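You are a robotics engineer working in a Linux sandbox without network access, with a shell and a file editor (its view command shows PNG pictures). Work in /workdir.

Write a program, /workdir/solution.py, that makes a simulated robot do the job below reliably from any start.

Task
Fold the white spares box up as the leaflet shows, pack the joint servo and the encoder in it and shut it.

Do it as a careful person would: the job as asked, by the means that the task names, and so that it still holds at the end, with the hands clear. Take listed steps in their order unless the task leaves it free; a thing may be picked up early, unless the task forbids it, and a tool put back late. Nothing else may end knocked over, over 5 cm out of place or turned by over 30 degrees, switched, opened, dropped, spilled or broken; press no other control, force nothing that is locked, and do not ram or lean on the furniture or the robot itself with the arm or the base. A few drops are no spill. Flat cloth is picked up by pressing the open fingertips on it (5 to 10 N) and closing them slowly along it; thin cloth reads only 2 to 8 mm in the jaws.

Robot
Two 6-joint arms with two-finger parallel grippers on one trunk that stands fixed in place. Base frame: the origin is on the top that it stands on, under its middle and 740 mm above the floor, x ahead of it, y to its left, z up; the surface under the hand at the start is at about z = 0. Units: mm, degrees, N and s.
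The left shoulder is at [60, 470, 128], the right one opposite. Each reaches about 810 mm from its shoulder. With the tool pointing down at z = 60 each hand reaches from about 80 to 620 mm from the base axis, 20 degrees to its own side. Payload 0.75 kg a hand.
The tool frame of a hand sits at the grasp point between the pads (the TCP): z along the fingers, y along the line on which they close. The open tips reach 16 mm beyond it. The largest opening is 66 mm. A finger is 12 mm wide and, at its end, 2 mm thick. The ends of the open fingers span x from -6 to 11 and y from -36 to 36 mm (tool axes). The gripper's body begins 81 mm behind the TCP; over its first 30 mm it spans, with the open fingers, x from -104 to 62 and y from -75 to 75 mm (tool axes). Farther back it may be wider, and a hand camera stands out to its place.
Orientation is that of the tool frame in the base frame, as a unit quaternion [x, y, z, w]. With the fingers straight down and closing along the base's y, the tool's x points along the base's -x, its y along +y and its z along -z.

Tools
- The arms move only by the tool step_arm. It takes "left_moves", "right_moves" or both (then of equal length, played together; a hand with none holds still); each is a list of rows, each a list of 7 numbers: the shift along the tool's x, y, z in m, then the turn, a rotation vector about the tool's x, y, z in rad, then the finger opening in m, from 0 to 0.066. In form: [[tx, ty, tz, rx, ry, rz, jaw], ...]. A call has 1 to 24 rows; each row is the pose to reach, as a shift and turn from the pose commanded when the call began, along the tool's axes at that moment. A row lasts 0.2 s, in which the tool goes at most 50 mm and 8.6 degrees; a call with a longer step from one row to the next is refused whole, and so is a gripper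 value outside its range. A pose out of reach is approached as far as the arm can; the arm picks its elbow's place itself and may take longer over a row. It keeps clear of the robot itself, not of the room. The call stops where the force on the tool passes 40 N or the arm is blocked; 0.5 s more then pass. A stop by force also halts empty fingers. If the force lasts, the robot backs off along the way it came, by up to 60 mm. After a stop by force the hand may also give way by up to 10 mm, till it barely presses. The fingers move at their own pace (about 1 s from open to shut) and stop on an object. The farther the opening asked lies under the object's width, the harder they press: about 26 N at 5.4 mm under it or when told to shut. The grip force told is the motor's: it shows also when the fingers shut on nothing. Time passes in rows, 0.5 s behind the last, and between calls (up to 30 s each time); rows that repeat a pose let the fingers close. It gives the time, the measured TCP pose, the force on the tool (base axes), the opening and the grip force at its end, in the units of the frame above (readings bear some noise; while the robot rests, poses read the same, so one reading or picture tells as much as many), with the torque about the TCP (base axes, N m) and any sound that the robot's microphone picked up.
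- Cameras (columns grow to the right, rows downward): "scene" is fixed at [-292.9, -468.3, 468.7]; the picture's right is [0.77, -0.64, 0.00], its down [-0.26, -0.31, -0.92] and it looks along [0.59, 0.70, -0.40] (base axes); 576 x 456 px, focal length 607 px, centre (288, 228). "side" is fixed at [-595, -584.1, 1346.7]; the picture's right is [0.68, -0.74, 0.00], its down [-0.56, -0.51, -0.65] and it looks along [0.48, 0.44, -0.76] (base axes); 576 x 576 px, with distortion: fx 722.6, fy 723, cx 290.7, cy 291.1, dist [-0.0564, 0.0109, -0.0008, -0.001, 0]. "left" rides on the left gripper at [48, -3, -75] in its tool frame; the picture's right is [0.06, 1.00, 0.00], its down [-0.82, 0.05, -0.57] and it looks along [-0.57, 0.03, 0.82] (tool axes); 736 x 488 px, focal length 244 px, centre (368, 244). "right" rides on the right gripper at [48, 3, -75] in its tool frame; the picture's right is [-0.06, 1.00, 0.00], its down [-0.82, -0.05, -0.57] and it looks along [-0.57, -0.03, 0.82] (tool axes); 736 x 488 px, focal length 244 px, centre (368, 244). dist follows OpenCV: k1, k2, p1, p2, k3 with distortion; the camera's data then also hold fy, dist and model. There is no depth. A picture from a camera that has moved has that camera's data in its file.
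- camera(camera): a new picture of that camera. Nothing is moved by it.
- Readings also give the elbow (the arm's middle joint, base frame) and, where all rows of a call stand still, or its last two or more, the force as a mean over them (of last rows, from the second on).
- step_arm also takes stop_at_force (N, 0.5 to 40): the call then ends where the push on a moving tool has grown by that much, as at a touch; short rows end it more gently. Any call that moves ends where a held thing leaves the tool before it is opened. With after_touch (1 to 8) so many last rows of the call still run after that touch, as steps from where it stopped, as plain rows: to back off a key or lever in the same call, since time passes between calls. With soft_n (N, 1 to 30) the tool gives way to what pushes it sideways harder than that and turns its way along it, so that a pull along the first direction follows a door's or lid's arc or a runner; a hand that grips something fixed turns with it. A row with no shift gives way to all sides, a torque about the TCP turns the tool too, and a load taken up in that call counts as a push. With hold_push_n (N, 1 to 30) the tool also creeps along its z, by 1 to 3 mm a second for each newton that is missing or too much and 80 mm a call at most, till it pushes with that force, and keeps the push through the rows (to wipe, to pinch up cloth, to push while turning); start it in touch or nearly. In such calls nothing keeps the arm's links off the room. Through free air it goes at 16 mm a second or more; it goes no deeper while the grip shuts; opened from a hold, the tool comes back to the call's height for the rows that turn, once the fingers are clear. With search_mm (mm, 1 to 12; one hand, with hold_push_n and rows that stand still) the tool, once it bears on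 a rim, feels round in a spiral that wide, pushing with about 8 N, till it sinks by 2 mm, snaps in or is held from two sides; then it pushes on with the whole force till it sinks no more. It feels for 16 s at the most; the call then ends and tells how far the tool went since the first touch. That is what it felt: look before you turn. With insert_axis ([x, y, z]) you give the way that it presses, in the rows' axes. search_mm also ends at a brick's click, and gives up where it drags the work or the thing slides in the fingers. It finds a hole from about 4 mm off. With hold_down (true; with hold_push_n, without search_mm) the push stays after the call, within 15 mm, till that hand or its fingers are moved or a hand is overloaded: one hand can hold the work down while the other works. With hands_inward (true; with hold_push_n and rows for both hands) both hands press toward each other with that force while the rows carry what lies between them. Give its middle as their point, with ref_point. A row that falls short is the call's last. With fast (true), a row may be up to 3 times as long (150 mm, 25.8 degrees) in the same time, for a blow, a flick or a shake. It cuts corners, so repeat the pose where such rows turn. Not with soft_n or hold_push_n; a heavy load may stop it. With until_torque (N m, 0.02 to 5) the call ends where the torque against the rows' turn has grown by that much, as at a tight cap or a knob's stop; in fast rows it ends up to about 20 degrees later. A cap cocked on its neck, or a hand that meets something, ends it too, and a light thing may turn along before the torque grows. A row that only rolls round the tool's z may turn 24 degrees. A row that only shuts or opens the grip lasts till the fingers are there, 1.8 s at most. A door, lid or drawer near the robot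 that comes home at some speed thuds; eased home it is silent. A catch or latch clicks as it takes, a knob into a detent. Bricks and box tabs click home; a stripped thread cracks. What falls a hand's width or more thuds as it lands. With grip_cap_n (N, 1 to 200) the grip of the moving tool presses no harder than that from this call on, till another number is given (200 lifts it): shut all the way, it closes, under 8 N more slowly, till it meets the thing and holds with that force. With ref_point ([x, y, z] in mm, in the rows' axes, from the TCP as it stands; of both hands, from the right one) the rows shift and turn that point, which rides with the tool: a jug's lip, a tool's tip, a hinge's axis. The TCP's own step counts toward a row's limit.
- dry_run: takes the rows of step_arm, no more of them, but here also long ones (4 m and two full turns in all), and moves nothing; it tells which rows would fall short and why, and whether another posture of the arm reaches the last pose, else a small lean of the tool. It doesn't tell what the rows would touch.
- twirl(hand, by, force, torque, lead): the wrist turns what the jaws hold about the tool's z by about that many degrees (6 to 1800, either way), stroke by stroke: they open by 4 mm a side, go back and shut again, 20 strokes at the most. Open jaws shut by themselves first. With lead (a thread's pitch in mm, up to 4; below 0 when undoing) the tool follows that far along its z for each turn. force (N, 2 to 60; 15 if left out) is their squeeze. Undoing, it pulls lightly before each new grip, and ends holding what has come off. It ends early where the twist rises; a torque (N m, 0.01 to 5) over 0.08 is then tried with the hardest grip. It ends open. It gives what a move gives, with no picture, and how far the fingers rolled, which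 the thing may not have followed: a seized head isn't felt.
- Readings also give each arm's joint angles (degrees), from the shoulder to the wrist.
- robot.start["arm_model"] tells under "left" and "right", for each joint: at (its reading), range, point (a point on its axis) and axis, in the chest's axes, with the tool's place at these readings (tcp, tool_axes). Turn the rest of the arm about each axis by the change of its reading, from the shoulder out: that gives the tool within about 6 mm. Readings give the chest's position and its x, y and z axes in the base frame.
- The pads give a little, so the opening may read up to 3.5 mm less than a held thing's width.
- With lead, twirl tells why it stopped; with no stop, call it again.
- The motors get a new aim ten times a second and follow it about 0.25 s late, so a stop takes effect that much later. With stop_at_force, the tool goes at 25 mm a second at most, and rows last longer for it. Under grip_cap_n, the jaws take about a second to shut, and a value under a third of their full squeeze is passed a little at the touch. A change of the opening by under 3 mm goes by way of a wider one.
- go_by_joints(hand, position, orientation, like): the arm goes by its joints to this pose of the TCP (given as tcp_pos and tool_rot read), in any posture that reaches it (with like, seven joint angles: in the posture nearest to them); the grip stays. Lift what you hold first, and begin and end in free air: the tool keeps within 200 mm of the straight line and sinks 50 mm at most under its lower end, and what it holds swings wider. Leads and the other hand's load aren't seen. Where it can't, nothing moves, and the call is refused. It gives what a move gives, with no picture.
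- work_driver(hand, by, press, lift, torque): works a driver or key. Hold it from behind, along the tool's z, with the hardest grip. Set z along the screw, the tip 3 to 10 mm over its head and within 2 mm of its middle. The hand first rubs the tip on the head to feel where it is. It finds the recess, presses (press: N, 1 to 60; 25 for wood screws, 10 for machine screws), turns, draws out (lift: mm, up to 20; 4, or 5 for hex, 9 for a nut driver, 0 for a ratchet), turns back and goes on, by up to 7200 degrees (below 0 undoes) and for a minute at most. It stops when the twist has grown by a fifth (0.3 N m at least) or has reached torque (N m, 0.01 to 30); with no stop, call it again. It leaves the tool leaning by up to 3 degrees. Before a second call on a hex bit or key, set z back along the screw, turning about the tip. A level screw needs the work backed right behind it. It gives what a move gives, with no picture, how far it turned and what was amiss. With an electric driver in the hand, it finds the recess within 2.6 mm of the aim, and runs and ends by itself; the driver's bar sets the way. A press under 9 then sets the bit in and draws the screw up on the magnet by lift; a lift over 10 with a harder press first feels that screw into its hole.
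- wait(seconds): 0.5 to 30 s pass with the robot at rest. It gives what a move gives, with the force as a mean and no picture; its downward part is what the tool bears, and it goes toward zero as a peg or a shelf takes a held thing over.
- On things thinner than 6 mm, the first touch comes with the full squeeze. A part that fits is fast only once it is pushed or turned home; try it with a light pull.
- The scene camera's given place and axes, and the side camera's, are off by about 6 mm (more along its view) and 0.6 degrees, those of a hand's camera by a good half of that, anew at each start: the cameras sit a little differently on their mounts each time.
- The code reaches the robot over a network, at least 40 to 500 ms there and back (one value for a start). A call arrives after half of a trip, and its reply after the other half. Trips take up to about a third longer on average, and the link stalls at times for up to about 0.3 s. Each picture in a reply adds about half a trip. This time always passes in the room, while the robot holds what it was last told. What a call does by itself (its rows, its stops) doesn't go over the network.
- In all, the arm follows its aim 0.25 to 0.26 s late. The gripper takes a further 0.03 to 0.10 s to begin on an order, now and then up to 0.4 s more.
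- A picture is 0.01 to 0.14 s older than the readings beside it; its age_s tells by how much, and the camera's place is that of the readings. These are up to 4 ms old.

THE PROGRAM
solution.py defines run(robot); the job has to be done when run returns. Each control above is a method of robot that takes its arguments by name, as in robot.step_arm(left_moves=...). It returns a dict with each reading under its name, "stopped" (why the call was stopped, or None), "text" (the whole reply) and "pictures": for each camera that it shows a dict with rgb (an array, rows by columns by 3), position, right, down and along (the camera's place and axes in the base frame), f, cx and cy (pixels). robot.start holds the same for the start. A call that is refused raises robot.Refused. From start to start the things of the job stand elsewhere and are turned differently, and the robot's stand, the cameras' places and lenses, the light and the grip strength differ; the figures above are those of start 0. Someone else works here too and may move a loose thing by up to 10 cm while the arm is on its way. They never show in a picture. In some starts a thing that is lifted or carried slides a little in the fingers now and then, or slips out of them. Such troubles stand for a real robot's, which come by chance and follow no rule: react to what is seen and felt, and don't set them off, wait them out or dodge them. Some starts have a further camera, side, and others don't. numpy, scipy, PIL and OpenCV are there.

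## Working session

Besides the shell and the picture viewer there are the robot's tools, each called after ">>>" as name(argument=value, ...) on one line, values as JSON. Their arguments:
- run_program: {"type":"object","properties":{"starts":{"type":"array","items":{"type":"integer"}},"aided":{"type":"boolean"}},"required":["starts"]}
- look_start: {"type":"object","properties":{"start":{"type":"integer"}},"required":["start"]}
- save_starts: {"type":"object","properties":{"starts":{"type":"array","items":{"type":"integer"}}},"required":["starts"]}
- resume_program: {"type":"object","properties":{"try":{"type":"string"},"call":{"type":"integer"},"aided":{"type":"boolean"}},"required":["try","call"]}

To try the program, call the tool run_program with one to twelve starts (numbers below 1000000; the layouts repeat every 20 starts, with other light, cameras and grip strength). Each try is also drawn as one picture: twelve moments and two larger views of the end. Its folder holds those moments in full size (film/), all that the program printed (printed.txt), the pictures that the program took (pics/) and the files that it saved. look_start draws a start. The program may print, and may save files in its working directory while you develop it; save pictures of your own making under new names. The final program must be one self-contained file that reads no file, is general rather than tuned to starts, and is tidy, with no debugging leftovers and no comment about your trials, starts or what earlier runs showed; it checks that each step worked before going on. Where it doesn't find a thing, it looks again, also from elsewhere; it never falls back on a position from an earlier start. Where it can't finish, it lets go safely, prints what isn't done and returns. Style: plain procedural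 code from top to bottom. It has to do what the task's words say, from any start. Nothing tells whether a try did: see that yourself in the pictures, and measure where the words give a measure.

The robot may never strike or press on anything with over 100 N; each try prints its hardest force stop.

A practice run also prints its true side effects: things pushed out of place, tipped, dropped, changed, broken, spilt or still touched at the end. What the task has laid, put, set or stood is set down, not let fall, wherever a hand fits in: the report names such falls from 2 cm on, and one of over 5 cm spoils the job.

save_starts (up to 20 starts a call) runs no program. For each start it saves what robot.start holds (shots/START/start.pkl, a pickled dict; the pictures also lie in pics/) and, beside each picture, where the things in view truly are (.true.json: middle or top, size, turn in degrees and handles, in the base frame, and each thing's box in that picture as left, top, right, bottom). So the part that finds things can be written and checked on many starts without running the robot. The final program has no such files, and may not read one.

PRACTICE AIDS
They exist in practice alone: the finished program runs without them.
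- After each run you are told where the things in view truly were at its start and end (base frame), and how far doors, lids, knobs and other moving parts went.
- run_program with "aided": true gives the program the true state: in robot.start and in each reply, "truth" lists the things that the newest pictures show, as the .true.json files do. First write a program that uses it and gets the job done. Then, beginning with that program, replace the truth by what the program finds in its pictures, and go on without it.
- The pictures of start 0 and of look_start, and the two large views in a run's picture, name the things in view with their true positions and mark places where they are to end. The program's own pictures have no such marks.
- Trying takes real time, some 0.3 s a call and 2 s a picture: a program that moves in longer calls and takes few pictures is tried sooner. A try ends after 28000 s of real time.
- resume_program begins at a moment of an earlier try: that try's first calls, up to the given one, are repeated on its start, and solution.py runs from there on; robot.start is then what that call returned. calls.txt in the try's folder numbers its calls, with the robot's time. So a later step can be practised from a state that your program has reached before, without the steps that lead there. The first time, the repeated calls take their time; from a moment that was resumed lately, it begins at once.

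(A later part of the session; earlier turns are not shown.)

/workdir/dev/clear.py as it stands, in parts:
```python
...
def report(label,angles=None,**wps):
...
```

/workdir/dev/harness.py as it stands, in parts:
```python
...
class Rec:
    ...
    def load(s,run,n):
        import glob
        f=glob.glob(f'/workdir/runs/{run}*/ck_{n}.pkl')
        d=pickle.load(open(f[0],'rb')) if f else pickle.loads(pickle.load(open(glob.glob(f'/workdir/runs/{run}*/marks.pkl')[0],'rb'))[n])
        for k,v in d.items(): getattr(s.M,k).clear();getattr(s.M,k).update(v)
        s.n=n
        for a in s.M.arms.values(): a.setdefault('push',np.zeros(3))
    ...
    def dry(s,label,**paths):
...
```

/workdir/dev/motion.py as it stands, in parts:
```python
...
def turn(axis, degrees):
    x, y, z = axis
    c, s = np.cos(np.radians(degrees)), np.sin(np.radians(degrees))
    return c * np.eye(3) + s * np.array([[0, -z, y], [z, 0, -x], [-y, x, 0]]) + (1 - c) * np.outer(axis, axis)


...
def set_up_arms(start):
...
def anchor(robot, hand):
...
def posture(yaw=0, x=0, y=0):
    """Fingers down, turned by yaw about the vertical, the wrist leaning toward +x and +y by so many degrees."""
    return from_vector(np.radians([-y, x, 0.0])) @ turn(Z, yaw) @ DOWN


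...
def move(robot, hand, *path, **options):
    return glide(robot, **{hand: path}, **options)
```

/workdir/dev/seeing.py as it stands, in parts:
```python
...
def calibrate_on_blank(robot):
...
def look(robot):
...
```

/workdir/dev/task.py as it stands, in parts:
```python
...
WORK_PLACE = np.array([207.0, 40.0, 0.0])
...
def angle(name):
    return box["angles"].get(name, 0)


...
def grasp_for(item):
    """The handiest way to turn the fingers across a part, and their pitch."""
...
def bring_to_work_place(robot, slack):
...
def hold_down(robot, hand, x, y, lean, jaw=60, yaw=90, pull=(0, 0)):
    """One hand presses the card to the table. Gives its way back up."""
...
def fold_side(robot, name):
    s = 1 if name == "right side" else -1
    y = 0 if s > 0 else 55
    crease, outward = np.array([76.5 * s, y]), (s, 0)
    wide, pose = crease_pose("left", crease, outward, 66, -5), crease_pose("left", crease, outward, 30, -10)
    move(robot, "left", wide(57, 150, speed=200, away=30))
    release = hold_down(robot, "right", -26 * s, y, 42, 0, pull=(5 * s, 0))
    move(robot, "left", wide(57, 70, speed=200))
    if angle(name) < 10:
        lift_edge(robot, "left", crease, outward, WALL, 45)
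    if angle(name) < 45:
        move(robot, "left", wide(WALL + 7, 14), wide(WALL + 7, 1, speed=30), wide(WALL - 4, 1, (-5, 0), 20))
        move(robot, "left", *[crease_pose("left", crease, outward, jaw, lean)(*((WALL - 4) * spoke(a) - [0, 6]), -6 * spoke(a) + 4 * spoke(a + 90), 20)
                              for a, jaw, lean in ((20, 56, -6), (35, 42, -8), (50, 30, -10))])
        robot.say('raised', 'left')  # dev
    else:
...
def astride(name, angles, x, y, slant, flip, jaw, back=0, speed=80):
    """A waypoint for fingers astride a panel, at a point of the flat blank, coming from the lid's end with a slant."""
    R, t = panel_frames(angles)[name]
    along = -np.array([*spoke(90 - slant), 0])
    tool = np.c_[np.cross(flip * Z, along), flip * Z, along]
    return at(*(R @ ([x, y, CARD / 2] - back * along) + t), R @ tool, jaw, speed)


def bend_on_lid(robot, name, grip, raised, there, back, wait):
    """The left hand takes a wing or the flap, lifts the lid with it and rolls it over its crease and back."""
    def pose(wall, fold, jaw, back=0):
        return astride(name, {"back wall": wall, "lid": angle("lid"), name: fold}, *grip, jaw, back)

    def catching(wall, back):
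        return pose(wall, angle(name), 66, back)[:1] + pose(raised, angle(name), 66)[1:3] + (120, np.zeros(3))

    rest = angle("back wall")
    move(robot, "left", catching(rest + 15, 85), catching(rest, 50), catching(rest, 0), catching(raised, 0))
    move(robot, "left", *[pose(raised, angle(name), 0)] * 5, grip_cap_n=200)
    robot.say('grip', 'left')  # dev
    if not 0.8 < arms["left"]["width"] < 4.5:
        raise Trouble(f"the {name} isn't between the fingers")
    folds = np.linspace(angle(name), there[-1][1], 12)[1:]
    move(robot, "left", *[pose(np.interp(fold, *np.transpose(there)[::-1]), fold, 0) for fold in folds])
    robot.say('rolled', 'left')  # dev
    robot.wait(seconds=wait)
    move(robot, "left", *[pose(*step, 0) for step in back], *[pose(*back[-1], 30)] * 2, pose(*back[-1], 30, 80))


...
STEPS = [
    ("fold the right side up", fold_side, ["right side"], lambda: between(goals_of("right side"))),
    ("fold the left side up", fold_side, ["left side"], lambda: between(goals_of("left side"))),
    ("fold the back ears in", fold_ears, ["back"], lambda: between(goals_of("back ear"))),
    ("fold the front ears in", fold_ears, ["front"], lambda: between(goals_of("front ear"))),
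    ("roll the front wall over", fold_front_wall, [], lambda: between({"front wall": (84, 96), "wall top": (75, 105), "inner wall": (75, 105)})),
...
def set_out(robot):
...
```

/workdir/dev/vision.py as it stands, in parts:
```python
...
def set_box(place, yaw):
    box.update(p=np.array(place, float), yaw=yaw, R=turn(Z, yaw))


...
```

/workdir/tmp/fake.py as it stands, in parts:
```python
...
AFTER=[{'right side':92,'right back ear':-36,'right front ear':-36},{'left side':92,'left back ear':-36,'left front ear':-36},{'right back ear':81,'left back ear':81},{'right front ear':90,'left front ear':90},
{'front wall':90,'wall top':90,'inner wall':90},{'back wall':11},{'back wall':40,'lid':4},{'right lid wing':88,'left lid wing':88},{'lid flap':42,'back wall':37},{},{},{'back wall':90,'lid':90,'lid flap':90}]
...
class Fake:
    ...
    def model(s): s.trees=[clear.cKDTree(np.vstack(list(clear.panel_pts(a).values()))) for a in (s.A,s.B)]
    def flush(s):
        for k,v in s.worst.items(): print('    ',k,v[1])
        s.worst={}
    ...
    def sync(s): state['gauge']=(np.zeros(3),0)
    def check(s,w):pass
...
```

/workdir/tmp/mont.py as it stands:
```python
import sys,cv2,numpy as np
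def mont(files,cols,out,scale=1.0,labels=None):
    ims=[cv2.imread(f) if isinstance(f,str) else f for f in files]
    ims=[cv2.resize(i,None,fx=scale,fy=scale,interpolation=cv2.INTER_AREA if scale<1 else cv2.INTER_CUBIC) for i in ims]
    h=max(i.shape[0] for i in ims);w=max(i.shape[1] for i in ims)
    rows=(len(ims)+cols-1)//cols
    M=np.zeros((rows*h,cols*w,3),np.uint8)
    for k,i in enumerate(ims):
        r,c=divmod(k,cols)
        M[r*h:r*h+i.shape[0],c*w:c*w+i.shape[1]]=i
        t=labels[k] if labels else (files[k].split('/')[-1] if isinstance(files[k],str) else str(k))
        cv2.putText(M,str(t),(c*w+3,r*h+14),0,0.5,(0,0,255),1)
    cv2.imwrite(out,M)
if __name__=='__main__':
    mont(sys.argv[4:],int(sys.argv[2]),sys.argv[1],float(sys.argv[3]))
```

```bash
cd /workdir
cat > tmp/v.py <<'E'
from fake import *
set_box(WORK_PLACE,0)
for s,name in((1,'right lid wing'),(-1,'left lid wing')):
    for bw,w,back in((55,0,85),(40,0,50),(40,0,0),(68,0,0),(64,100,0),(66,162,0),(56,95,80)):
        tip,R=astride(name,{'back wall':bw,name:w},100*s,248,23*s,-s,66,back)[:2]
        print(s,bw,w,back,'tip',tip,'d405',tip+R@([-118,0,-120]-TIP),'cam',tip+R@([64,0,-80]-TIP))
E
cd tmp; cd ..; python tmp/v.py
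```

```text
1 55 0 85 tip [340. 261. 203.] d405 [505. 306. 267.] cam [322. 326. 295.]
1 40 0 50 tip [327. 284. 139.] d405 [491. 344. 189.] cam [308. 370. 211.]
1 40 0 0 tip [307. 249. 109.] d405 [472. 308. 160.] cam [288. 335. 182.]
1 68 0 0 tip [307. 183. 157.] d405 [472. 212. 229.] cam [288. 225. 261.]
1 64 100 0 tip [274. 169. 164.] d405 [246.  57. 306.] cam [277. 235. 257.]
1 66 162 0 tip [252. 180. 158.] d405 [ 96. 166. 250.] cam [270. 231. 259.]
1 56 95 80 tip [274. 206. 235.] d405 [259. 114. 391.] cam [275. 284. 317.]
-1 55 0 85 tip [ 74. 261. 203.] d405 [-91. 306. 267.] cam [ 92. 326. 295.]
-1 40 0 50 tip [ 87. 284. 139.] d405 [-77. 344. 189.] cam [106. 370. 211.]
-1 40 0 0 tip [107. 249. 109.] d405 [-58. 308. 160.] cam [126. 335. 182.]
-1 68 0 0 tip [107. 183. 157.] d405 [-58. 212. 229.] cam [126. 225. 261.]
-1 64 100 0 tip [140. 169. 164.] d405 [168.  57. 306.] cam [137. 235. 257.]
-1 66 162 0 tip [162. 180. 158.] d405 [318. 166. 250.] cam [144. 231. 259.]
-1 56 95 80 tip [140. 206. 235.] d405 [155. 114. 391.] cam [139. 284. 317.]
```

```bash
cd /workdir; cat > tmp/v.py <<'E'
from fake import *
r=Fake(11)
for h in HANDS: anchor(r,h)
set_box(WORK_PLACE,0)
H=at(0,-22,6,posture(90,0,-22),60)
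for s,flip,name in((1,1,'right lid wing'),(1,-1,'right lid wing'),(-1,1,'left lid wing')):
    for bw,w,back,jaw in((55,0,85,66),(40,0,0,66),(68,0,0,0),(66,50,0,0),(64,100,0,0),(65,130,0,0),(66,162,0,0),(56,95,80,30)):
        A={k:v for a in AFTER[:7] for k,v in a.items()};A.update({'back wall':bw,'lid':0,name:w})
        wp=astride(name,A,100*s,248,23*s,flip,jaw,back)
        clear.report(f'{s} {flip} {bw} {w}',A,left=wp,right=H)
E
python tmp/v.py | sed 's/r\[q.*\] / | /'
```

```text
1 1 55 0: l[q NO finger-pole 386 zmin 227 leaf 309 rail-lid flap 139 finger-right lid wing 77]  | finger-d405 193
1 1 40 0: l[q [ 12   7 120  51  80 159] finger-pole 341 zmin 105 leaf 332 d405-lid flap 58 finger-right lid wing 32]  | finger-d405 157
1 1 68 0: l[q [  33    8   96   30   86 -157] finger-pole 317 zmin 205 leaf 294 d405-lid flap 58 finger-right lid wing 1]  | finger-d405 117
1 1 66 50: l[q [ 44   9  90  14  88 169] finger-pole 305 zmin 236 leaf 270 d405-lid flap 56 finger-right lid wing 1]  | finger-d405 101
1 1 64 100: l[q [ 55  -1 101  -1  75 136] rail-pole 260 zmin 252 leaf 210 rail-lid flap 40 finger-right lid wing 1]  | cam-d405 72
1 1 65 130: l[q [ 61  -8 111 -10  65 118] cam-pole 235 zmin 236 leaf 183 rail-lid flap 17 finger-right lid wing 1]  | cam-d405 73
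1 1 66 162: l[q [ 64 -17 123 -16  51  94] cam-pole 229 zmin 213 leaf 176 cam-lid flap 6 finger-lid 0]  | finger-d405 88
1 1 56 95: l[q [ 47 -11  99   6  83 132] rail-pole 307 zmin 317 leaf 180 rail-lid flap 120 finger-lid flap 52]  | finger-d405 138
1 -1 55 0: l[q [15  5 96 38 96  5] finger-pole 386 zmin 229 leaf 375 cam-lid flap 123 finger-right lid wing 77]  | finger-d405 193
1 -1 40 0: l[q [ 12   8 119  51  81 -21] finger-pole 341 zmin 107 leaf 401 cam-lid flap 39 finger-right lid wing 32]  | finger-d405 157
1 -1 68 0: l[q [33  9 95 30 86 23] finger-pole 317 zmin 199 leaf 360 cam-lid flap 39 finger-right lid wing 0]  | finger-d405 117
1 -1 66 50: l[q [ 44  10  88  14  89 -10] rail-pole 302 zmin 237 leaf 283 cam-lid flap 36 finger-right lid wing 0]  | rail-d405 99
1 -1 64 100: l[q [ 56   0 100  -1  76 -43] d405-pole 250 zmin 248 leaf 205 cam-lid flap 32 finger-right lid wing 0]  | d405-d405 75
1 -1 65 130: l[q [ 62  -8 110 -11  65 -61] d405-pole 186 zmin 234 leaf 183 rail-lid flap 15 finger-right lid wing 0]  | d405-d405 66
1 -1 66 162: l[q [ 65 -17 123 -17  51 -85] d405-pole 179 zmin 210 leaf 176 rail-lid flap 6 finger-right lid wing 0]  | finger-d405 88
1 -1 56 95: l[q [ 48 -10  98   6  83 -47] d405-pole 297 zmin 309 leaf 175 cam-lid flap 111 finger-lid flap 52]  | finger-d405 138
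-1 1 55 0: l[q [128 -47 139 -40  78 -40] finger-pole 229 zmin 225 leaf -15 cam-lid flap 123 finger-left lid wing 77]  | finger-d405 193
-1 1 40 0: l[q [120 -49 166 -63  50 -12] finger-pole 210 zmin 103 leaf 69 cam-lid flap 39 finger-left lid wing 32]  | finger-d405 160
-1 1 68 0: l[q [101 -25 131 -31  60 -62] rail-pole 146 zmin 197 leaf 32 cam-lid flap 39 finger-left lid wing 1]  | finger-d405 119
-1 1 66 50: l[q [ 90 -13 115 -15  73 -33] d405-pole 80 zmin 236 leaf 38 cam-lid flap 36 finger-left lid wing 1]  | finger-d405 102
-1 1 64 100: l[q [ 72  -9 109   5  78 -10] rail-pole 160 zmin 248 leaf 90 cam-lid flap 30 finger-left lid wing 1]  | d405-d405 76
-1 1 65 130: l[q [ 62  -7 110  16  79   5] rail-pole 191 zmin 236 leaf 138 rail-lid flap 17 finger-left lid wing 1]  | d405-d405 64
-1 1 66 162: l[q [ 52  -9 116  28  77  22] finger-pole 206 zmin 212 leaf 204 rail-lid flap 8 finger-lid flap 0]  | finger-d405 89
-1 1 56 95: l[q [ 69 -22 109   6  84 -17] d405-pole 202 zmin 309 leaf 49 cam-lid flap 111 finger-lid flap 52]  | finger-d405 138
```

```bash
cd /workdir; python - <<'E'
s=open('dev/task.py').read()
a=s.index('def bend_on_lid');b=s.index("    move(robot, \"left\", *[pose(raised, angle(name), 0)] * 5")
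s=s[:a]+'''def bend_on_lid(robot, name, grip, raised, there, back, wait):
    """The left hand takes a wing or the flap, lifts the lid with it and rolls it over its crease and back."""
    x, y, slant, flip = grip

    def pose(wall, fold, jaw, back=0, slant=slant):
        return astride(name, {"back wall": wall, "lid": angle("lid"), name: fold}, x, y, slant, flip, jaw, back)

    def catching(wall, back):
        return pose(wall, angle(name), 66, back, 0)[:1] + pose(raised, angle(name), 66, 0, slant / 5)[1:3] + (120, np.zeros(3))

    rest = angle("back wall")
    move(robot, "left", catching(rest + 15, 85), catching(rest, 50), catching(rest, 0), catching((rest + raised) / 2, 0), pose(raised, angle(name), 66))
'''+s[b:]
s=s.replace('''    move(robot, "left", wide(57, 150, speed=200, away=30))
    release = hold_down(robot, "right", -26 * s, y, 42, 0, pull=(5 * s, 0))
    move(robot, "left", wide(57, 70, speed=200))''','''    move(robot, "left", at(90 * s, y + 120, 170, posture(-90, 0, 25), 66, 200))
    release = hold_down(robot, "right", -26 * s, y, 42, 0, pull=(5 * s, 0))
    move(robot, "left", wide(57, 100, speed=200, away=20), wide(57, 60, speed=200))''')
open('dev/task.py','w').write(s)
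E
time python tmp/fake.py 0 1 7 8
cat > solution.py <<'E'
import sys; sys.path.insert(0,'/workdir/dev')
import task as M
from task import *
from harness import Rec
def run(robot):
    robot=Rec(robot,M)
    try:
        set_out(robot)
        robot.check('set out')
    except Trouble as t: print('TROUBLE',t)
E
```

```text
fold the right side up 2
     ('lift_edge:192', 'hands') rail-d405 15
     ('lift_edge:194', 'hands') rail-d405 17
     ('fold_side:219', 'hands') rail-d405 17
     ('fold_side:224', 'hands') rail-d405 15
     ('look:61', 'hands') finger-d405 21
fold the left side up 55
     ('lift_edge:192', 'hands') rail-d405 16
     ('lift_edge:194', 'hands') rail-d405 18
     ('fold_side:219', 'hands') rail-d405 19
     ('fold_side:224', 'hands') rail-d405 20
fold the wings in 114
     ('bend_on_lid:336', 'left leaf') d405 8
     ('bend_on_lid:337', 'left leaf') d405 8
fold the flap in 177
208.90000000000006
real	0m44.872s
user	0m44.905s
sys	0m0.100s
```

```bash
cd /workdir; cat > tmp/fake2.py <<'E'
from fake import *
import builtins
seeing.match_blank=lambda *a:False;seeing.calibrate=lambda g:0
real_carry=M.carry
def carry2(r,name,place,R,h):
    r.held=40;real_carry(r,name,place,R,h);r.held=2
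    t=r.known[TRUE[name]];t['centre']=[*place[:2],10];t['yaw']=90
M.carry=carry2
for i in map(int,sys.argv[1:]):
    r=Fake(i);print('== start',i);r.check_gaps=True
    for h in HANDS: anchor(r,h)
    b=r.known['white spares box inside'];set_box([*b['top'][:2],0],b['yaw']);box['angles']={};state['groups']=[];r.sync();r.model()
    l=r.known.get('leaflet')
    try:
        calibrate_on_blank(r);bring_to_work_place(r,7)
        for n in ITEMS: print(n,items[n]['p'],[round(float(v)) for v in (Rot.from_matrix(grasp_for(items[n])[0]@DOWN.T).as_euler('zyx',degrees=True))])
    except Trouble as t: print('TROUBLE',t)
    edge=l['centre'][0]-97 if l else 520
    r.worst={k:v for k,v in r.worst.items() if not('leaf' in k[1] and v[0]+edge-365>15)}
    if any('leaf' in k[1] for k in r.worst): print('   edge',edge)
    r.flush()
E
(python tmp/fake2.py 0 1 2 3 4 5 6 7 8 9 > tmp/a.txt 2>&1 &  python tmp/fake2.py 10 11 12 13 14 15 16 17 18 19 > tmp/b.txt 2>&1; wait); cat tmp/a.txt tmp/b.txt | grep -v "^calibrated\|^gauge\|^item" | tr '\n' ' ' | sed 's/== /\n/g; s/array//g; s/  */ /g'
```

```text
start 0 spots {'left': ([ 0, 150]), 'right': ([ 0, -110])} servo [ 105. -215. 10.] [0, 0, 0] encoder [410. -79. 10.] [158, 0, 0] 
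start 1 spots {'left': ([ 0, 110]), 'right': ([ 0, -150])} servo [ 105. -215. 10.] [0, 0, 0] encoder [ 25. -200. 10.] [0, 0, 0] 
start 2 setting the servo aside: the hand has no room to take the servo setting the servo aside: the hand has no room to take the servo setting the servo aside: the hand has no room to take the servo setting the servo aside: the hand has no room to take the servo setting the servo aside: the hand has no room to take the servo TROUBLE the parts could not be set aside 
start 3 spots {'left': ([ 0, 190]), 'right': ([ 0, -110])} servo [ 105. -215. 10.] [0, 0, 0] encoder [ 25. -200. 10.] [0, 0, 0] 
start 4 spots {'left': ([ 0, 170]), 'right': ([ 0, -90])} servo [ 25. -200. 10.] [0, 0, 0] encoder [ 105. -215. 10.] [0, 0, 0] edge 375.0 ('carry:64', 'right leaf') finger -8 ('carry:65', 'right leaf') rail 5 
start 5 spots {'left': ([-25, 190]), 'right': ([ 0, -110])} servo [ 335. -181. 10.] [-175, 0, 0] encoder [ 105. -215. 10.] [0, 0, 0] 
start 6 spots {'left': ([ 0, 170]), 'right': ([ 0, -90])} servo [ 105. -215. 10.] [0, 0, 0] encoder [491. -20. 10.] [60, -10, 17] 
start 7 spots {'left': ([ 0, 90]), 'right': ([ 50, -170])} servo [ 105. -215. 10.] [0, 0, 0] encoder [396. -39. 10.] [-162, 0, 0] 
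start 8 spots {'left': ([ 0, 230]), 'right': ([ 0, -150])} servo [ 114. -203. 10.] [-18, 0, 0] encoder [ 347. -229. 10.] [63, 0, 0] 
start 9 spots {'left': ([ 0, 250]), 'right': ([ 0, -170])} servo [ 25. -200. 10.] [0, 0, 0] encoder [ 81. -291. 10.] [-52, 0, 0] 
start 10 spots {'left': ([ 0, 150]), 'right': ([ 0, -110])} servo [ 25. -200. 10.] [0, 0, 0] encoder [ 105. -215. 10.] [0, 0, 0] 
start 11 spots {'left': ([ 0, 210]), 'right': ([ 0, -130])} servo [ 105. -215. 10.] [0, 0, 0] encoder [ 461. -129. 10.] [64, 0, 0] 
start 12 spots {'left': ([ 0, 110]), 'right': ([ 0, -150])} servo [ 383. -117. 10.] [-65, 0, 0] encoder [ 105. -215. 10.] [0, 0, 0] 
start 13 spots {'left': ([ 0, 230]), 'right': ([ 0, -150])} servo [ 105. -215. 10.] [0, 0, 0] encoder [ 25. -200. 10.] [0, 0, 0] 
start 14 spots {'left': ([ 0, 190]), 'right': ([ 0, -110])} servo [ 105. -215. 10.] [0, 0, 0] encoder [ 411. -173. 10.] [-129, 0, 0] 
start 15 spots {'left': ([ 0, 230]), 'right': ([ 0, -150])} servo [ 105. -215. 10.] [0, 0, 0] encoder [ 386. -186. 10.] [178, 0, 0] 
start 16 spots {'left': ([ 0, 130]), 'right': ([ 0, -130])} servo [ 105. -215. 10.] [0, 0, 0] encoder [ 379. -153. 10.] [64, 0, 0] 
start 17 spots {'left': ([ 0, 190]), 'right': ([ 0, -70])} servo [ 25. -200. 10.] [0, 0, 0] encoder [ 105. -215. 10.] [0, 0, 0] 
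start 18 spots {'left': ([ 0, 150]), 'right': ([ 0, -110])} servo [ 105. -215. 10.] [0, 0, 0] encoder [ 469. -108. 10.] [-154, 0, 0] 
start 19 spots {'left': ([ 0, 130]), 'right': ([ 50, -130])} servo [ 105. -215. 10.] [0, 0, 0] encoder [ 417. -134. 10.] [80, 0, 0] 
```

```bash
cd /workdir; cat > solution.py <<'E'
import sys; sys.path.insert(0,'/workdir/dev')
import task as M
from task import *
from harness import Rec
def run(robot):
    robot=Rec(robot,M)
    try:
        if abs(robot.known['white spares box']['centre'][1]-224)<3:
            set_up_arms(robot.start)
            for hand in HANDS: anchor(robot, hand)
            none=np.zeros(3)
            for yaw,pitch in ((-17,0),(-17,15),(-17,30),(163,-20),(73,0)):
                R=posture(yaw)@turn(Y,pitch)
                move(robot,'right',(np.array([200,-40,120.]),R,66,200,none))
                robot.dry(f'{yaw} {pitch}',right=[(np.array([x,-5,5.]),R,66) for x in range(150,60,-5)])
            return
        set_out(robot)
        robot.check('set out')
    except Trouble as t: print('TROUBLE',t)
E
```

```text
(no output)
```

>>> run_program(starts=[2,7,4,0], aided=true)

```text
start 2: the program ran to its end; ended at 19 s after 13 calls; force stops 0; side effects: none; picture: runs/058_start2/film.png
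truly, at the start (base frame, mm): white spares box middle [135.0, 224.0, 2.0], turned 9.0 degrees; joint servo middle [98.0, -5.0, 10.0], turned 73.0 degrees; white spares box inside top [135.0, 226.0, 3.0], turned 9.0 degrees; encoder middle [264.0, -44.0, 10.0], turned 87.0 degrees; wiring chart middle [541.0, -497.0, 133.0], turned -90.0 degrees; signal trainer middle [282.0, -498.0, 33.0], turned -90.0 degrees; blue banana plug middle [407.0, -293.0, 6.0], turned -80.0 degrees; blue banana plug middle [367.0, -293.0, 6.0], turned -96.0 degrees; yellow banana plug middle [322.0, -293.0, 6.0], turned -93.0 degrees; yellow banana plug middle [282.0, -293.0, 6.0], turned -70.0 degrees; red banana plug middle [237.0, -293.0, 6.0], turned -100.0 degrees; white spares box right back ear middle [219.0, 344.0, 2.0], turned to 0.0 degrees (shut 90.0, open 0.0); white spares box right side middle [235.0, 239.0, 2.0], turned to -0.0 degrees (shut 90.0, open 0.0); blue patch lead middle [387.0, -192.0, 3.0]; leaflet middle [499.0, 148.0, 133.0], turned -81.0 degrees; white spares box right lid wing middle [194.0, 446.0, 2.0], turned to 0.0 degrees (shut 90.0, open 0.0)
truly, at the end (base frame, mm): white spares box middle [135.0, 224.0, 2.0], turned 9.0 degrees; joint servo middle [98.0, -5.0, 10.0], turned 73.0 degrees; white spares box inside top [135.0, 226.0, 3.0], turned 9.0 degrees; encoder middle [264.0, -44.0, 10.0], turned 87.0 degrees; white spares box inner wall middle [159.0, 65.0, 2.0], turned to 0.0 degrees (shut 90.0, open 0.0); white spares box wall top middle [155.0, 92.0, 2.0], turned to -0.0 degrees (shut 90.0, open 0.0); white spares box front wall middle [151.0, 119.0, 2.0], turned to -0.0 degrees (shut 90.0, open 0.0); red patch lead middle [217.0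, -191.0, 3.0]; white spares box right front ear middle [251.0, 133.0, 2.0], turned to -0.0 degrees (shut 90.0, open 0.0); yellow patch lead middle [302.0, -191.0, 3.0]; white spares box left front ear middle [51.0, 103.0, 2.0], turned to -0.0 degrees (shut 90.0, open 0.0); blue patch lead middle [387.0, -192.0, 3.0]; red banana plug middle [237.0, -293.0, 6.0], turned -100.0 degrees; yellow banana plug middle [282.0, -293.0, 6.0], turned -70.0 degrees; white spares box right side middle [235.0, 239.0, 2.0], turned to -0.0 degrees (shut 90.0, open 0.0); yellow banana plug middle [322.0, -293.0, 6.0], turned -93.0 degrees
truly, parts that move: white spares box right back ear turns from 90 (shut) to 0 (open) degrees: 0 at the start, 0 to 0 on the way, 0 at the end; white spares box right side turns from 90 (shut) to 0 (open) degrees: -0 at the start, -0 to -0 on the way, -0 at the end; white spares box right lid wing turns from 90 (shut) to 0 (open) degrees: 0 at the start, 0 to 0 on the way, 0 at the end; white spares box inner wall turns from 90 (shut) to 0 (open) degrees: 0 at the start, 0 to 0 on the way, 0 at the end; white spares box wall top turns from 90 (shut) to 0 (open) degrees: -0 at the start, -0 to -0 on the way, -0 at the end; white spares box front wall turns from 90 (shut) to 0 (open) degrees: -0 at the start, -0 to -0 on the way, -0 at the end; white spares box right front ear turns from 90 (shut) to 0 (open) degrees: -0 at the start, -0 to -0 on the way, -0 at the end; white spares box left front ear turns from 90 (shut) to 0 (open) degrees: -0 at the start, -0 to -0 on the way, -0 at the end
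-17 0 -> right hand would fall short: row 16, 17, 18 (row 16: the arm would meet the robot's body; short by 6.0 mm and 0.0 degrees; no clear posture reaches th
-17 15 -> every row is in reach
-17 30 -> every row is in reach
163 -20 -> every row is in reach
73 0 -> right hand would fall short: row 10, 11, 12, 13, 14, 15, 16, 17, 18 (row 10: the arm would meet the robot's body; short by 4.0 mm and 0.0 degrees; no

start 7: the program ran to its end; ended at 165 s after 92 calls; force stops 0; side effects: none; picture: runs/058_start7/film.png
truly, at the start (base frame, mm): white spares box middle [90.0, 154.0, 2.0], turned -4.0 degrees; joint servo middle [249.0, -96.0, 10.0], turned -87.0 degrees; white spares box inside top [90.0, 156.0, 3.0], turned -4.0 degrees; encoder middle [396.0, -39.0, 10.0], turned 108.0 degrees; white spares box right front ear middle [184.0, 41.0, 2.0], turned to -0.0 degrees (shut 90.0, open 0.0); white spares box right side middle [191.0, 148.0, 2.0], turned to -0.0 degrees (shut 90.0, open 0.0); white spares box inner wall middle [80.0, -7.0, 2.0], turned to 0.0 degrees (shut 90.0, open 0.0); white spares box wall top middle [82.0, 20.0, 2.0], turned to -0.0 degrees (shut 90.0, open 0.0); white spares box front wall middle [83.0, 48.0, 2.0], turned to -0.0 degrees (shut 90.0, open 0.0); leaflet middle [501.0, 251.0, 133.0], turned -88.0 degrees; yellow patch lead middle [302.0, -241.0, 3.0]; red patch lead middle [217.0, -241.0, 3.0]; blue patch lead middle [387.0, -242.0, 3.0]; white spares box right back ear middle [198.0, 253.0, 2.0], turned to 0.0 degrees (shut 90.0, open 0.0); white spares box right lid wing middle [194.0, 358.0, 2.0], turned to 0.0 degrees (shut 90.0, open 0.0); white spares box left front ear middle [-18.0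, 54.0, 2.0], turned to -0.0 degrees (shut 90.0, open 0.0)
truly, at the end (base frame, mm): white spares box middle [206.0, 36.0, 2.0], turned -1.0 degrees; joint servo middle [102.0, -220.0, 10.0], turned -91.0 degrees; white spares box inside top [206.0, 37.0, 3.0], turned -1.0 degrees; encoder middle [396.0, -39.0, 10.0], turned 108.0 degrees; white spares box front wall middle [204.0, -70.0, 2.0], turned to 0.0 degrees (shut 90.0, open 0.0); white spares box wall top middle [204.0, -98.0, 2.0], turned to -0.1 degrees (shut 90.0, open 0.0); white spares box back wall middle [209.0, 142.0, 2.0], turned to -0.0 degrees (shut 90.0, open 0.0); white spares box inner wall middle [203.0, -126.0, 2.0], turned to 0.1 degrees (shut 90.0, open 0.0); white spares box lid middle [211.0, 243.0, 2.0], turned to 0.0 degrees (shut 90.0, open 0.0); white spares box right front ear middle [305.0, -74.0, 2.0], turned to 0.0 degrees (shut 90.0, open 0.0); white spares box right back ear middle [310.0, 139.0, 2.0], turned to 0.2 degrees (shut 90.0, open 0.0); white spares box left front ear middle [103.0, -70.0, 2.0], turned to 0.0 degrees (shut 90.0, open 0.0); white spares box left back ear middle [108.0, 144.0, 2.0], turned to 0.1 degrees (shut 90.0, open 0.0); white spares box right lid wing middle [302.0, 244.0, 2.0], turned to 0.1 degrees (shut 90.0, open 0.0); white spares box left lid wing middle [120.0, 248.0, 2.0], turned to 0.1 degrees (shut 90.0, open 0.0); white spares box right side middle [308.0, 34.0, 2.0], turned to 0.2 degrees (shut 90.0, open 0.0)
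truly, parts that move: white spares box right front ear turns from 90 (shut) to 0 (open) degrees: -0 at the start, -0 to -0 on the way, 0 at the end; white spares box right side turns from 90 (shut) to 0 (open) degrees: -0 at the start, -0 to 0.2 on the way, 0.2 at the end; white spares box inner wall turns from 90 (shut) to 0 (open) degrees: 0 at the start, 0 to 0.2 on the way, 0.1 at the end; white spares box wall top turns from 90 (shut) to 0 (open) degrees: -0 at the start, -0.1 to -0 on the way, -0.1 at the end; white spares box front wall turns from 90 (shut) to 0 (open) degrees: -0 at the start, -0 to -0 on the way, 0 at the end; white spares box right back ear turns from 90 (shut) to 0 (open) degrees: 0 at the start, 0 to 0.2 on the way, 0.2 at the end; white spares box right lid wing turns from 90 (shut) to 0 (open) degrees: 0 at the start, 0 to 0.1 on the way, 0.1 at the end; white spares box left front ear turns from 90 (shut) to 0 (open) degrees: -0 at the start, -0 to -0 on the way, 0 at the end
calibrated ['l', 'l', 'l', 'l', 'l', 'r', 'r', 'r', 'r', 'r'] 0.31 [ 89.9 158.7   0.7] -2.6
gauge (array([-0.3,  3. ,  0.7]), np.float64(1.0043541538578866))
item servo [248.7 -93.   10. ] -87.0
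[34] holds r[ 170.8 -245.3    4.9] err[ 0.7 -1.2 -0.1] F[ 0. -2.  0.] w38.9 | box[ 90 154  -4   0] servo[ 249 -100   10  -88    0] coder[396 -39  10 108   0]
[35] holds r[ 171.3 -243.3   33.4] err[ 1.2  0.8 -1.6] F[ 3.  7. -1.] w38.9 | servo[250 -98  39 -88   0]
[36] holds r[  33.5 -371.8   33.8] err[ 1.4  0.8 -1.2] F[-0.  4. -2.] w38.9 | servo[ 104 -218   39  -91    0]
[37] set down r[  32.  -373.7    4.4] err[-0.2 -1.1 -0.6] F[-2. -2.  4.] w38.9 | servo[ 102 -220   10  -91    0]
[46] look | 
spots {'left': array([25, 90]), 'right': array([  50, -170])}
[48] dragged l[25.7 90.   3.1] err[ 0.7 -0.  -0.9] F[-1.  2.  6.] w0.0 r[  50.1 -172.2    3.2] err[ 0.1 -2.2 -0.8] F[-3.  0.  5.] w0.0 | box[202  40  -1   0]
[52] look | 
[60] look | 
spots {'left': array([  0, 230]), 'right': array([   0, -150])}
[62] dragged l[ -0.3 231.6   2.9] err[-0.3  1.6 -1.1] F[-5.  4.  4.] w0.0 r[  -0.2 -150.8    2.8] err[-0.2 -0.8 -1.2] F[0. 4. 9.] w0.0 | box[206  36  -1   0]
[66] look | 
calibrated ['l', 'l', 'l', 'l', 'l', 'r', 'r', 'r', 'r', 'r'] 0.36 [209.3  42.3   0.6] -0.2
gauge (array([3.3, 4.8, 0.6]), np.float64(0.808715034665019))
[92] look | 
== checkpoint set out: call 92, t 164.4, real 281

start 4: the program ran to its end; ended at 171 s after 92 calls; force stops 0; side effects: none; picture: runs/058_start4/film.png
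truly, at the start (base frame, mm): white spares box middle [156.0, 104.0, 2.0], turned -10.0 degrees; joint servo middle [348.0, -130.0, 10.0], turned 48.0 degrees; white spares box inside top [156.0, 106.0, 3.0], turned -10.0 degrees; encoder middle [139.0, -138.0, 10.0], turned 114.0 degrees; leaflet middle [472.0, 151.0, 133.0], turned -93.0 degrees; white spares box right back ear middle [273.0, 192.0, 2.0], turned to 0.0 degrees (shut 90.0, open 0.0); white spares box right front ear middle [238.0, -19.0, 2.0], turned to -0.0 degrees (shut 90.0, open 0.0); white spares box right side middle [256.0, 87.0, 2.0], turned to -0.0 degrees (shut 90.0, open 0.0); white spares box right lid wing middle [281.0, 297.0, 2.0], turned to 0.0 degrees (shut 90.0, open 0.0); white spares box inner wall middle [129.0, -55.0, 2.0], turned to 0.0 degrees (shut 90.0, open 0.0); white spares box wall top middle [134.0, -28.0, 2.0], turned to -0.0 degrees (shut 90.0, open 0.0); white spares box back wall middle [174.0, 209.0, 2.0], turned to -0.0 degrees (shut 90.0, open 0.0); white spares box front wall middle [138.0, -1.0, 2.0], turned to -0.0 degrees (shut 90.0, open 0.0); white spares box lid middle [191.0, 309.0, 2.0], turned to 0.0 degrees (shut 90.0, open 0.0); yellow patch lead middle [302.0, -341.0, 3.0]; blue patch lead middle [387.0, -342.0, 3.0]
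truly, at the end (base frame, mm): white spares box middle [198.0, 44.0, 2.0], turned -2.0 degrees; joint servo middle [16.0, -201.0, 10.0], turned -88.0 degrees; white spares box inside top [198.0, 46.0, 3.0], turned -2.0 degrees; encoder middle [97.0, -215.0, 10.0], turned 89.0 degrees; white spares box back wall middle [202.0, 150.0, 2.0], turned to -0.0 degrees (shut 90.0, open 0.0); white spares box front wall middle [194.0, -62.0, 2.0], turned to 0.0 degrees (shut 90.0, open 0.0); white spares box wall top middle [193.0, -90.0, 2.0], turned to 0.1 degrees (shut 90.0, open 0.0); white spares box inner wall middle [192.0, -118.0, 2.0], turned to 0.0 degrees (shut 90.0, open 0.0); white spares box lid middle [206.0, 251.0, 2.0], turned to 0.0 degrees (shut 90.0, open 0.0); white spares box right front ear middle [295.0, -67.0, 2.0], turned to 0.1 degrees (shut 90.0, open 0.0); white spares box right back ear middle [303.0, 146.0, 2.0], turned to 0.0 degrees (shut 90.0, open 0.0); white spares box left back ear middle [101.0, 153.0, 2.0], turned to 0.0 degrees (shut 90.0, open 0.0); white spares box left front ear middle [93.0, -60.0, 2.0], turned to 0.1 degrees (shut 90.0, open 0.0); white spares box right lid wing middle [297.0, 251.0, 2.0], turned to 0.2 degrees (shut 90.0, open 0.0); white spares box left lid wing middle [115.0, 258.0, 2.0], turned to 0.2 degrees (shut 90.0, open 0.0); white spares box right side middle [299.0, 40.0, 2.0], turned to 0.1 degrees (shut 90.0, open 0.0)
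truly, parts that move: white spares box right back ear turns from 90 (shut) to 0 (open) degrees: 0 at the start, 0 to 0 on the way, 0 at the end; white spares box right front ear turns from 90 (shut) to 0 (open) degrees: -0 at the start, -0 to 0.1 on the way, 0.1 at the end; white spares box right side turns from 90 (shut) to 0 (open) degrees: -0 at the start, -0 to 0.1 on the way, 0.1 at the end; white spares box right lid wing turns from 90 (shut) to 0 (open) degrees: 0 at the start, 0 to 0.2 on the way, 0.2 at the end; white spares box inner wall turns from 90 (shut) to 0 (open) degrees: 0 at the start, 0 to 0 on the way, 0 at the end; white spares box wall top turns from 90 (shut) to 0 (open) degrees: -0 at the start, -0 to 0.1 on the way, 0.1 at the end; white spares box back wall turns from 90 (shut) to 0 (open) degrees: -0 at the start, -0 to -0 on the way, -0 at the end; white spares box front wall turns from 90 (shut) to 0 (open) degrees: -0 at the start, -0 to -0 on the way, 0 at the end
calibrated ['l', 'l', 'l', 'l', 'l', 'r', 'r', 'r', 'r', 'r'] 0.29 [161.2 104.4   0.8] -9.2
gauge (array([ 5. , -1.4,  0.8]), np.float64(0.7090911323779103))
item encoder [ 144.  -139.4   10. ] 114.0
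[34] holds r[  21.7 -243.2    4.7] err[-0.1  0.3 -0.3] F[0. 4. 1.] w39.9 | box[156 104 -10   0] servo[ 348 -130   10   48    0] coder[ 138 -138   10  114    0]
[35] holds r[  22.2 -242.9   35.4] err[0.4 0.6 0.4] F[-0. -2. -2.] w39.9 | coder[ 139 -137   41  113    0]
[36] holds r[  -4.9 -325.3   34.5] err[-0.2 -1.1 -0.5] F[ 1.  1. -1.] w39.9 | coder[  98 -215   40   89    0]
[37] set down r[  -5.2 -325.9    4.6] err[-0.5 -1.7 -0.4] F[-1. -6.  3.] w39.9 | coder[  97 -215   10   89    0]
item servo [ 353.  -131.4   10. ] 48.0
[48] holds r[ 226.1 -201.9    4.6] err[-0.7  0.3 -0.4] F[-1. -1.  1.] w52.6 | servo[ 346 -134   10   50    0]
[49] holds r[ 226.8 -201.3   35.5] err[-0.   1.   0.5] F[2. 4. 0.] w52.6 | servo[ 347 -133   41   50    0]
[50] holds r[ -85.4 -323.3   33.1] err[ 0.7 -1.1 -1.9] F[ 2. -4. -4.] w52.6 | servo[  16 -200   41  -88    1]
[51] set down r[ -85.  -324.3    3.5] err[ 1.  -2.1 -1.5] F[ 1. -4. -2.] w52.6 | servo[  16 -201   11  -88    1]
[60] look | 
spots {'left': array([  0, 170]), 'right': array([  0, -90])}
[62] dragged l[  0.9 171.9   3.8] err[ 0.9  1.9 -0.2] F[-2.  7.  7.] w0.1 r[ -3.  -91.5   3.8] err[-3.  -1.5 -0.2] F[-2.  3.  9.] w0.1 | box[198  44  -2   0]
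[66] look | 
calibrated ['l', 'l', 'l', 'l', 'l', 'r', 'r', 'r', 'r', 'r'] 0.36 [204.6  45.3   0.9] -1.6
gauge (array([ 6.6, -0.5,  0.9]), np.float64(0.5521968642444077))
[92] look | 
== checkpoint set out: call 92, t 170.9, real 281

start 0: the program ran to its end; ended at 179 s after 78 calls; force stops 0; side effects: none; picture: runs/058_start0/film.png
truly, at the start (base frame, mm): white spares box middle [194.0, 117.0, 2.0], turned 29.0 degrees; joint servo middle [184.0, -83.0, 10.0], turned 142.0 degrees; white spares box inside top [193.0, 118.0, 3.0], turned 29.0 degrees; encoder middle [410.0, -79.0, 10.0], turned -112.0 degrees; white spares box inner wall middle [274.0, -24.0, 2.0], turned to 0.0 degrees (shut 90.0, open 0.0); white spares box wall top middle [260.0, 0.0, 2.0], turned to -0.0 degrees (shut 90.0, open 0.0); leaflet middle [529.0, 259.0, 133.0], turned -94.0 degrees; white spares box front wall middle [246.0, 24.0, 2.0], turned to -0.0 degrees (shut 90.0, open 0.0); white spares box right side middle [282.0, 166.0, 2.0], turned to -0.0 degrees (shut 90.0, open 0.0); white spares box right front ear middle [335.0, 73.0, 2.0], turned to -0.0 degrees (shut 90.0, open 0.0); white spares box right back ear middle [230.0, 258.0, 2.0], turned to 0.0 degrees (shut 90.0, open 0.0); yellow patch lead middle [352.0, -241.0, 3.0]; red patch lead middle [267.0, -241.0, 3.0]; blue patch lead middle [437.0, -242.0, 3.0]; white spares box left front ear middle [159.0, -27.0, 2.0], turned to -0.0 degrees (shut 90.0, open 0.0); white spares box right lid wing middle [170.0, 345.0, 2.0], turned to 0.0 degrees (shut 90.0, open 0.0)
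truly, at the end (base frame, mm): white spares box middle [209.0, 45.0, 2.0], turned 3.0 degrees; joint servo middle [109.0, -212.0, 10.0], turned 89.0 degrees; white spares box inside top [209.0, 47.0, 3.0], turned 3.0 degrees; encoder middle [410.0, -79.0, 10.0], turned -112.0 degrees; white spares box back wall middle [204.0, 151.0, 2.0], turned to -0.0 degrees (shut 90.0, open 0.0); white spares box front wall middle [214.0, -61.0, 2.0], turned to -0.0 degrees (shut 90.0, open 0.0); white spares box wall top middle [215.0, -89.0, 2.0], turned to 0.6 degrees (shut 90.0, open 0.0); white spares box inner wall middle [217.0, -116.0, 2.0], turned to -0.0 degrees (shut 90.0, open 0.0); white spares box lid middle [200.0, 252.0, 2.0], turned to 0.0 degrees (shut 90.0, open 0.0); white spares box right back ear middle [305.0, 155.0, 2.0], turned to 0.0 degrees (shut 90.0, open 0.0); white spares box left back ear middle [104.0, 146.0, 2.0], turned to 0.0 degrees (shut 90.0, open 0.0); white spares box right front ear middle [315.0, -58.0, 2.0], turned to 0.0 degrees (shut 90.0, open 0.0); white spares box left front ear middle [113.0, -67.0, 2.0], turned to 0.1 degrees (shut 90.0, open 0.0); white spares box right lid wing middle [290.0, 260.0, 2.0], turned to 0.2 degrees (shut 90.0, open 0.0); white spares box left lid wing middle [109.0, 251.0, 2.0], turned to 0.5 degrees (shut 90.0, open 0.0); white spares box right side middle [310.0, 50.0, 2.0], turned to 0.0 degrees (shut 90.0, open 0.0)
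truly, parts that move: white spares box inner wall turns from 90 (shut) to 0 (open) degrees: 0 at the start, 0 to 0 on the way, -0 at the end; white spares box wall top turns from 90 (shut) to 0 (open) degrees: -0 at the start, -0 to 0.6 on the way, 0.6 at the end; white spares box front wall turns from 90 (shut) to 0 (open) degrees: -0 at the start, -0.1 to -0 on the way, -0 at the end; white spares box right side turns from 90 (shut) to 0 (open) degrees: -0 at the start, -0 to -0 on the way, 0 at the end; white spares box right front ear turns from 90 (shut) to 0 (open) degrees: -0 at the start, -0 to -0 on the way, 0 at the end; white spares box right back ear turns from 90 (shut) to 0 (open) degrees: 0 at the start, 0 to 0 on the way, 0 at the end; white spares box left front ear turns from 90 (shut) to 0 (open) degrees: -0 at the start, -0 to 0.1 on the way, 0.1 at the end; white spares box right lid wing turns from 90 (shut) to 0 (open) degrees: 0 at the start, 0 to 0.2 on the way, 0.2 at the end
calibrated ['l', 'l', 'l', 'l', 'l', 'r', 'r', 'r'] 0.3 [192.3 112.1   0.2] 28.9
gauge (array([-1. , -6. ,  0.2]), np.float64(-0.39653920707657164))
item servo [183. -89.  10.] 142.0
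[34] holds r[-106.4 -170.9    4.9] err[-1.1  0.7 -0.1] F[-1. -0.  1.] w52.6 | box[194 117  29   0] servo[185 -83  10 142   0] coder[ 410  -79   10 -112    0]
[35] holds r[-105.7 -171.4   33.5] err[-0.5  0.2 -1.5] F[2. 2. 0.] w52.6 | servo[185 -83  39 141   0]
[36] holds r[-234.8 -243.    32.4] err[-0.4  1.3 -2.6] F[ 0.  0. -4.] w52.4 | servo[ 109 -211   37   90    0]
[37] set down r[-235.2 -244.2    5.1] err[-0.8  0.1  0.1] F[ 1. -1.  6.] w52.4 | servo[ 109 -212   10   89    0]
[46] look | 
spots {'left': array([  0, 150]), 'right': array([   0, -110])}
[48] dragged l[  0.1 149.4   3.7] err[ 0.1 -0.6 -0.3] F[-6.  2.  5.] w0.0 r[  -1.1 -114.3    2.4] err[-1.1 -4.3 -1.6] F[ 1. -1. 10.] w0.1 | box[209  44   3   0]
[52] look | 
calibrated ['l', 'l', 'l', 'l', 'l', 'r', 'r', 'r', 'r', 'r'] 0.4 [206.6  39.9  -0. ] 2.0
gauge (array([-2.4, -6.9, -0. ]), np.float64(-0.977575281711125))
[78] look | 
== checkpoint set out: call 78, t 177.7, real 271
```

```bash
cd /workdir
cat > tmp/v.py <<'E'
import sys;sys.path[:0]=['/workdir/tmp','/workdir/dev']
import pickle,glob,numpy as np
from mont import mont
fs=['runs/058_start7/cams/0031.pkl','runs/058_start4/cams/0031.pkl','runs/058_start4/cams/0045.pkl','runs/058_start0/cams/0031.pkl']
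print([f[-8:-4] for f in sorted(glob.glob('runs/058_start4/cams/*'))])
ims=[np.ascontiguousarray(pickle.load(open(f,'rb'))['pic']['rgb'][...,::-1])[0:280,200:540] for f in fs]
mont(ims,2,'tmp/m.png',2.2)
E
python tmp/v.py
```

```text
['0005', '0007', '0009', '0011', '0013', '0016', '0018', '0020', '0022', '0024', '0028', '0030', '0032', '0041', '0043', '0045', '0055', '0057', '0059', '0060', '0065', '0066', '0069', '0071', '0073', '0075', '0077', '0080', '0082', '0084', '0086', '0088', '0091', '0092']Traceback (most recent call last):
  File "/workdir/tmp/v.py", line 6, in <module>
    ims=[np.ascontiguousarray(pickle.load(open(f,'rb'))['pic']['rgb'][...,::-1])[0:280,200:540] for f in fs]
                                          ~~~~^^^^^^^^
FileNotFoundError: [Errno 2] No such file or directory: 'runs/058_start7/cams/0031.pkl'
```

View /workdir/tmp/m.png

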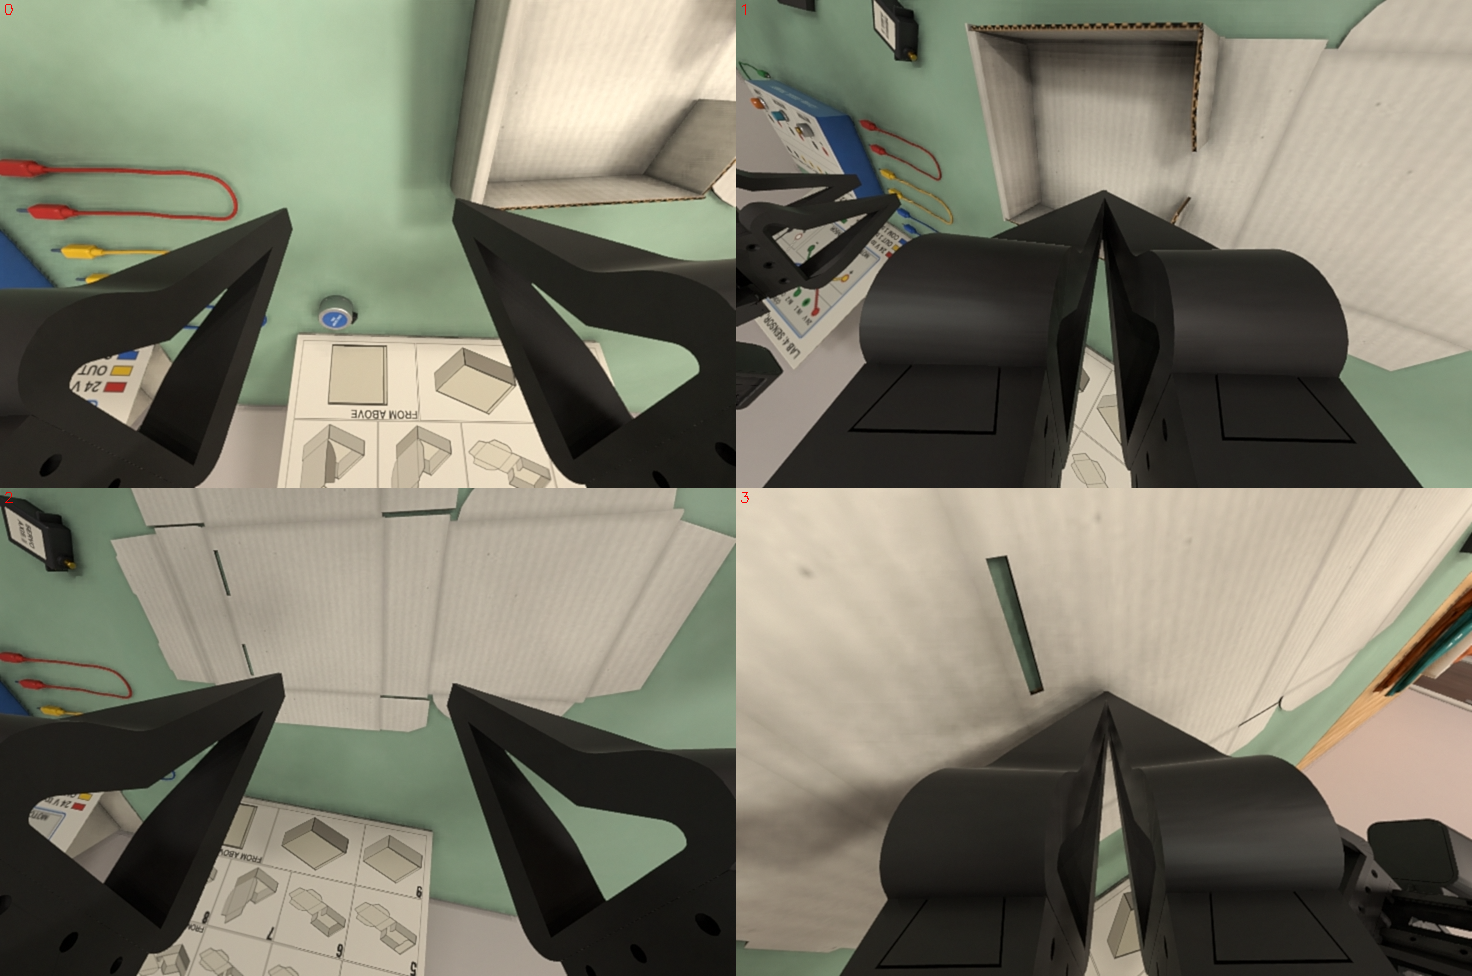

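```bash
cd /workdir; sed -i 's/0031/0032/g' tmp/v.py; sed -i '/^print/d' tmp/v.py; python tmp/v.py && echo ok
```

```text
ok
```

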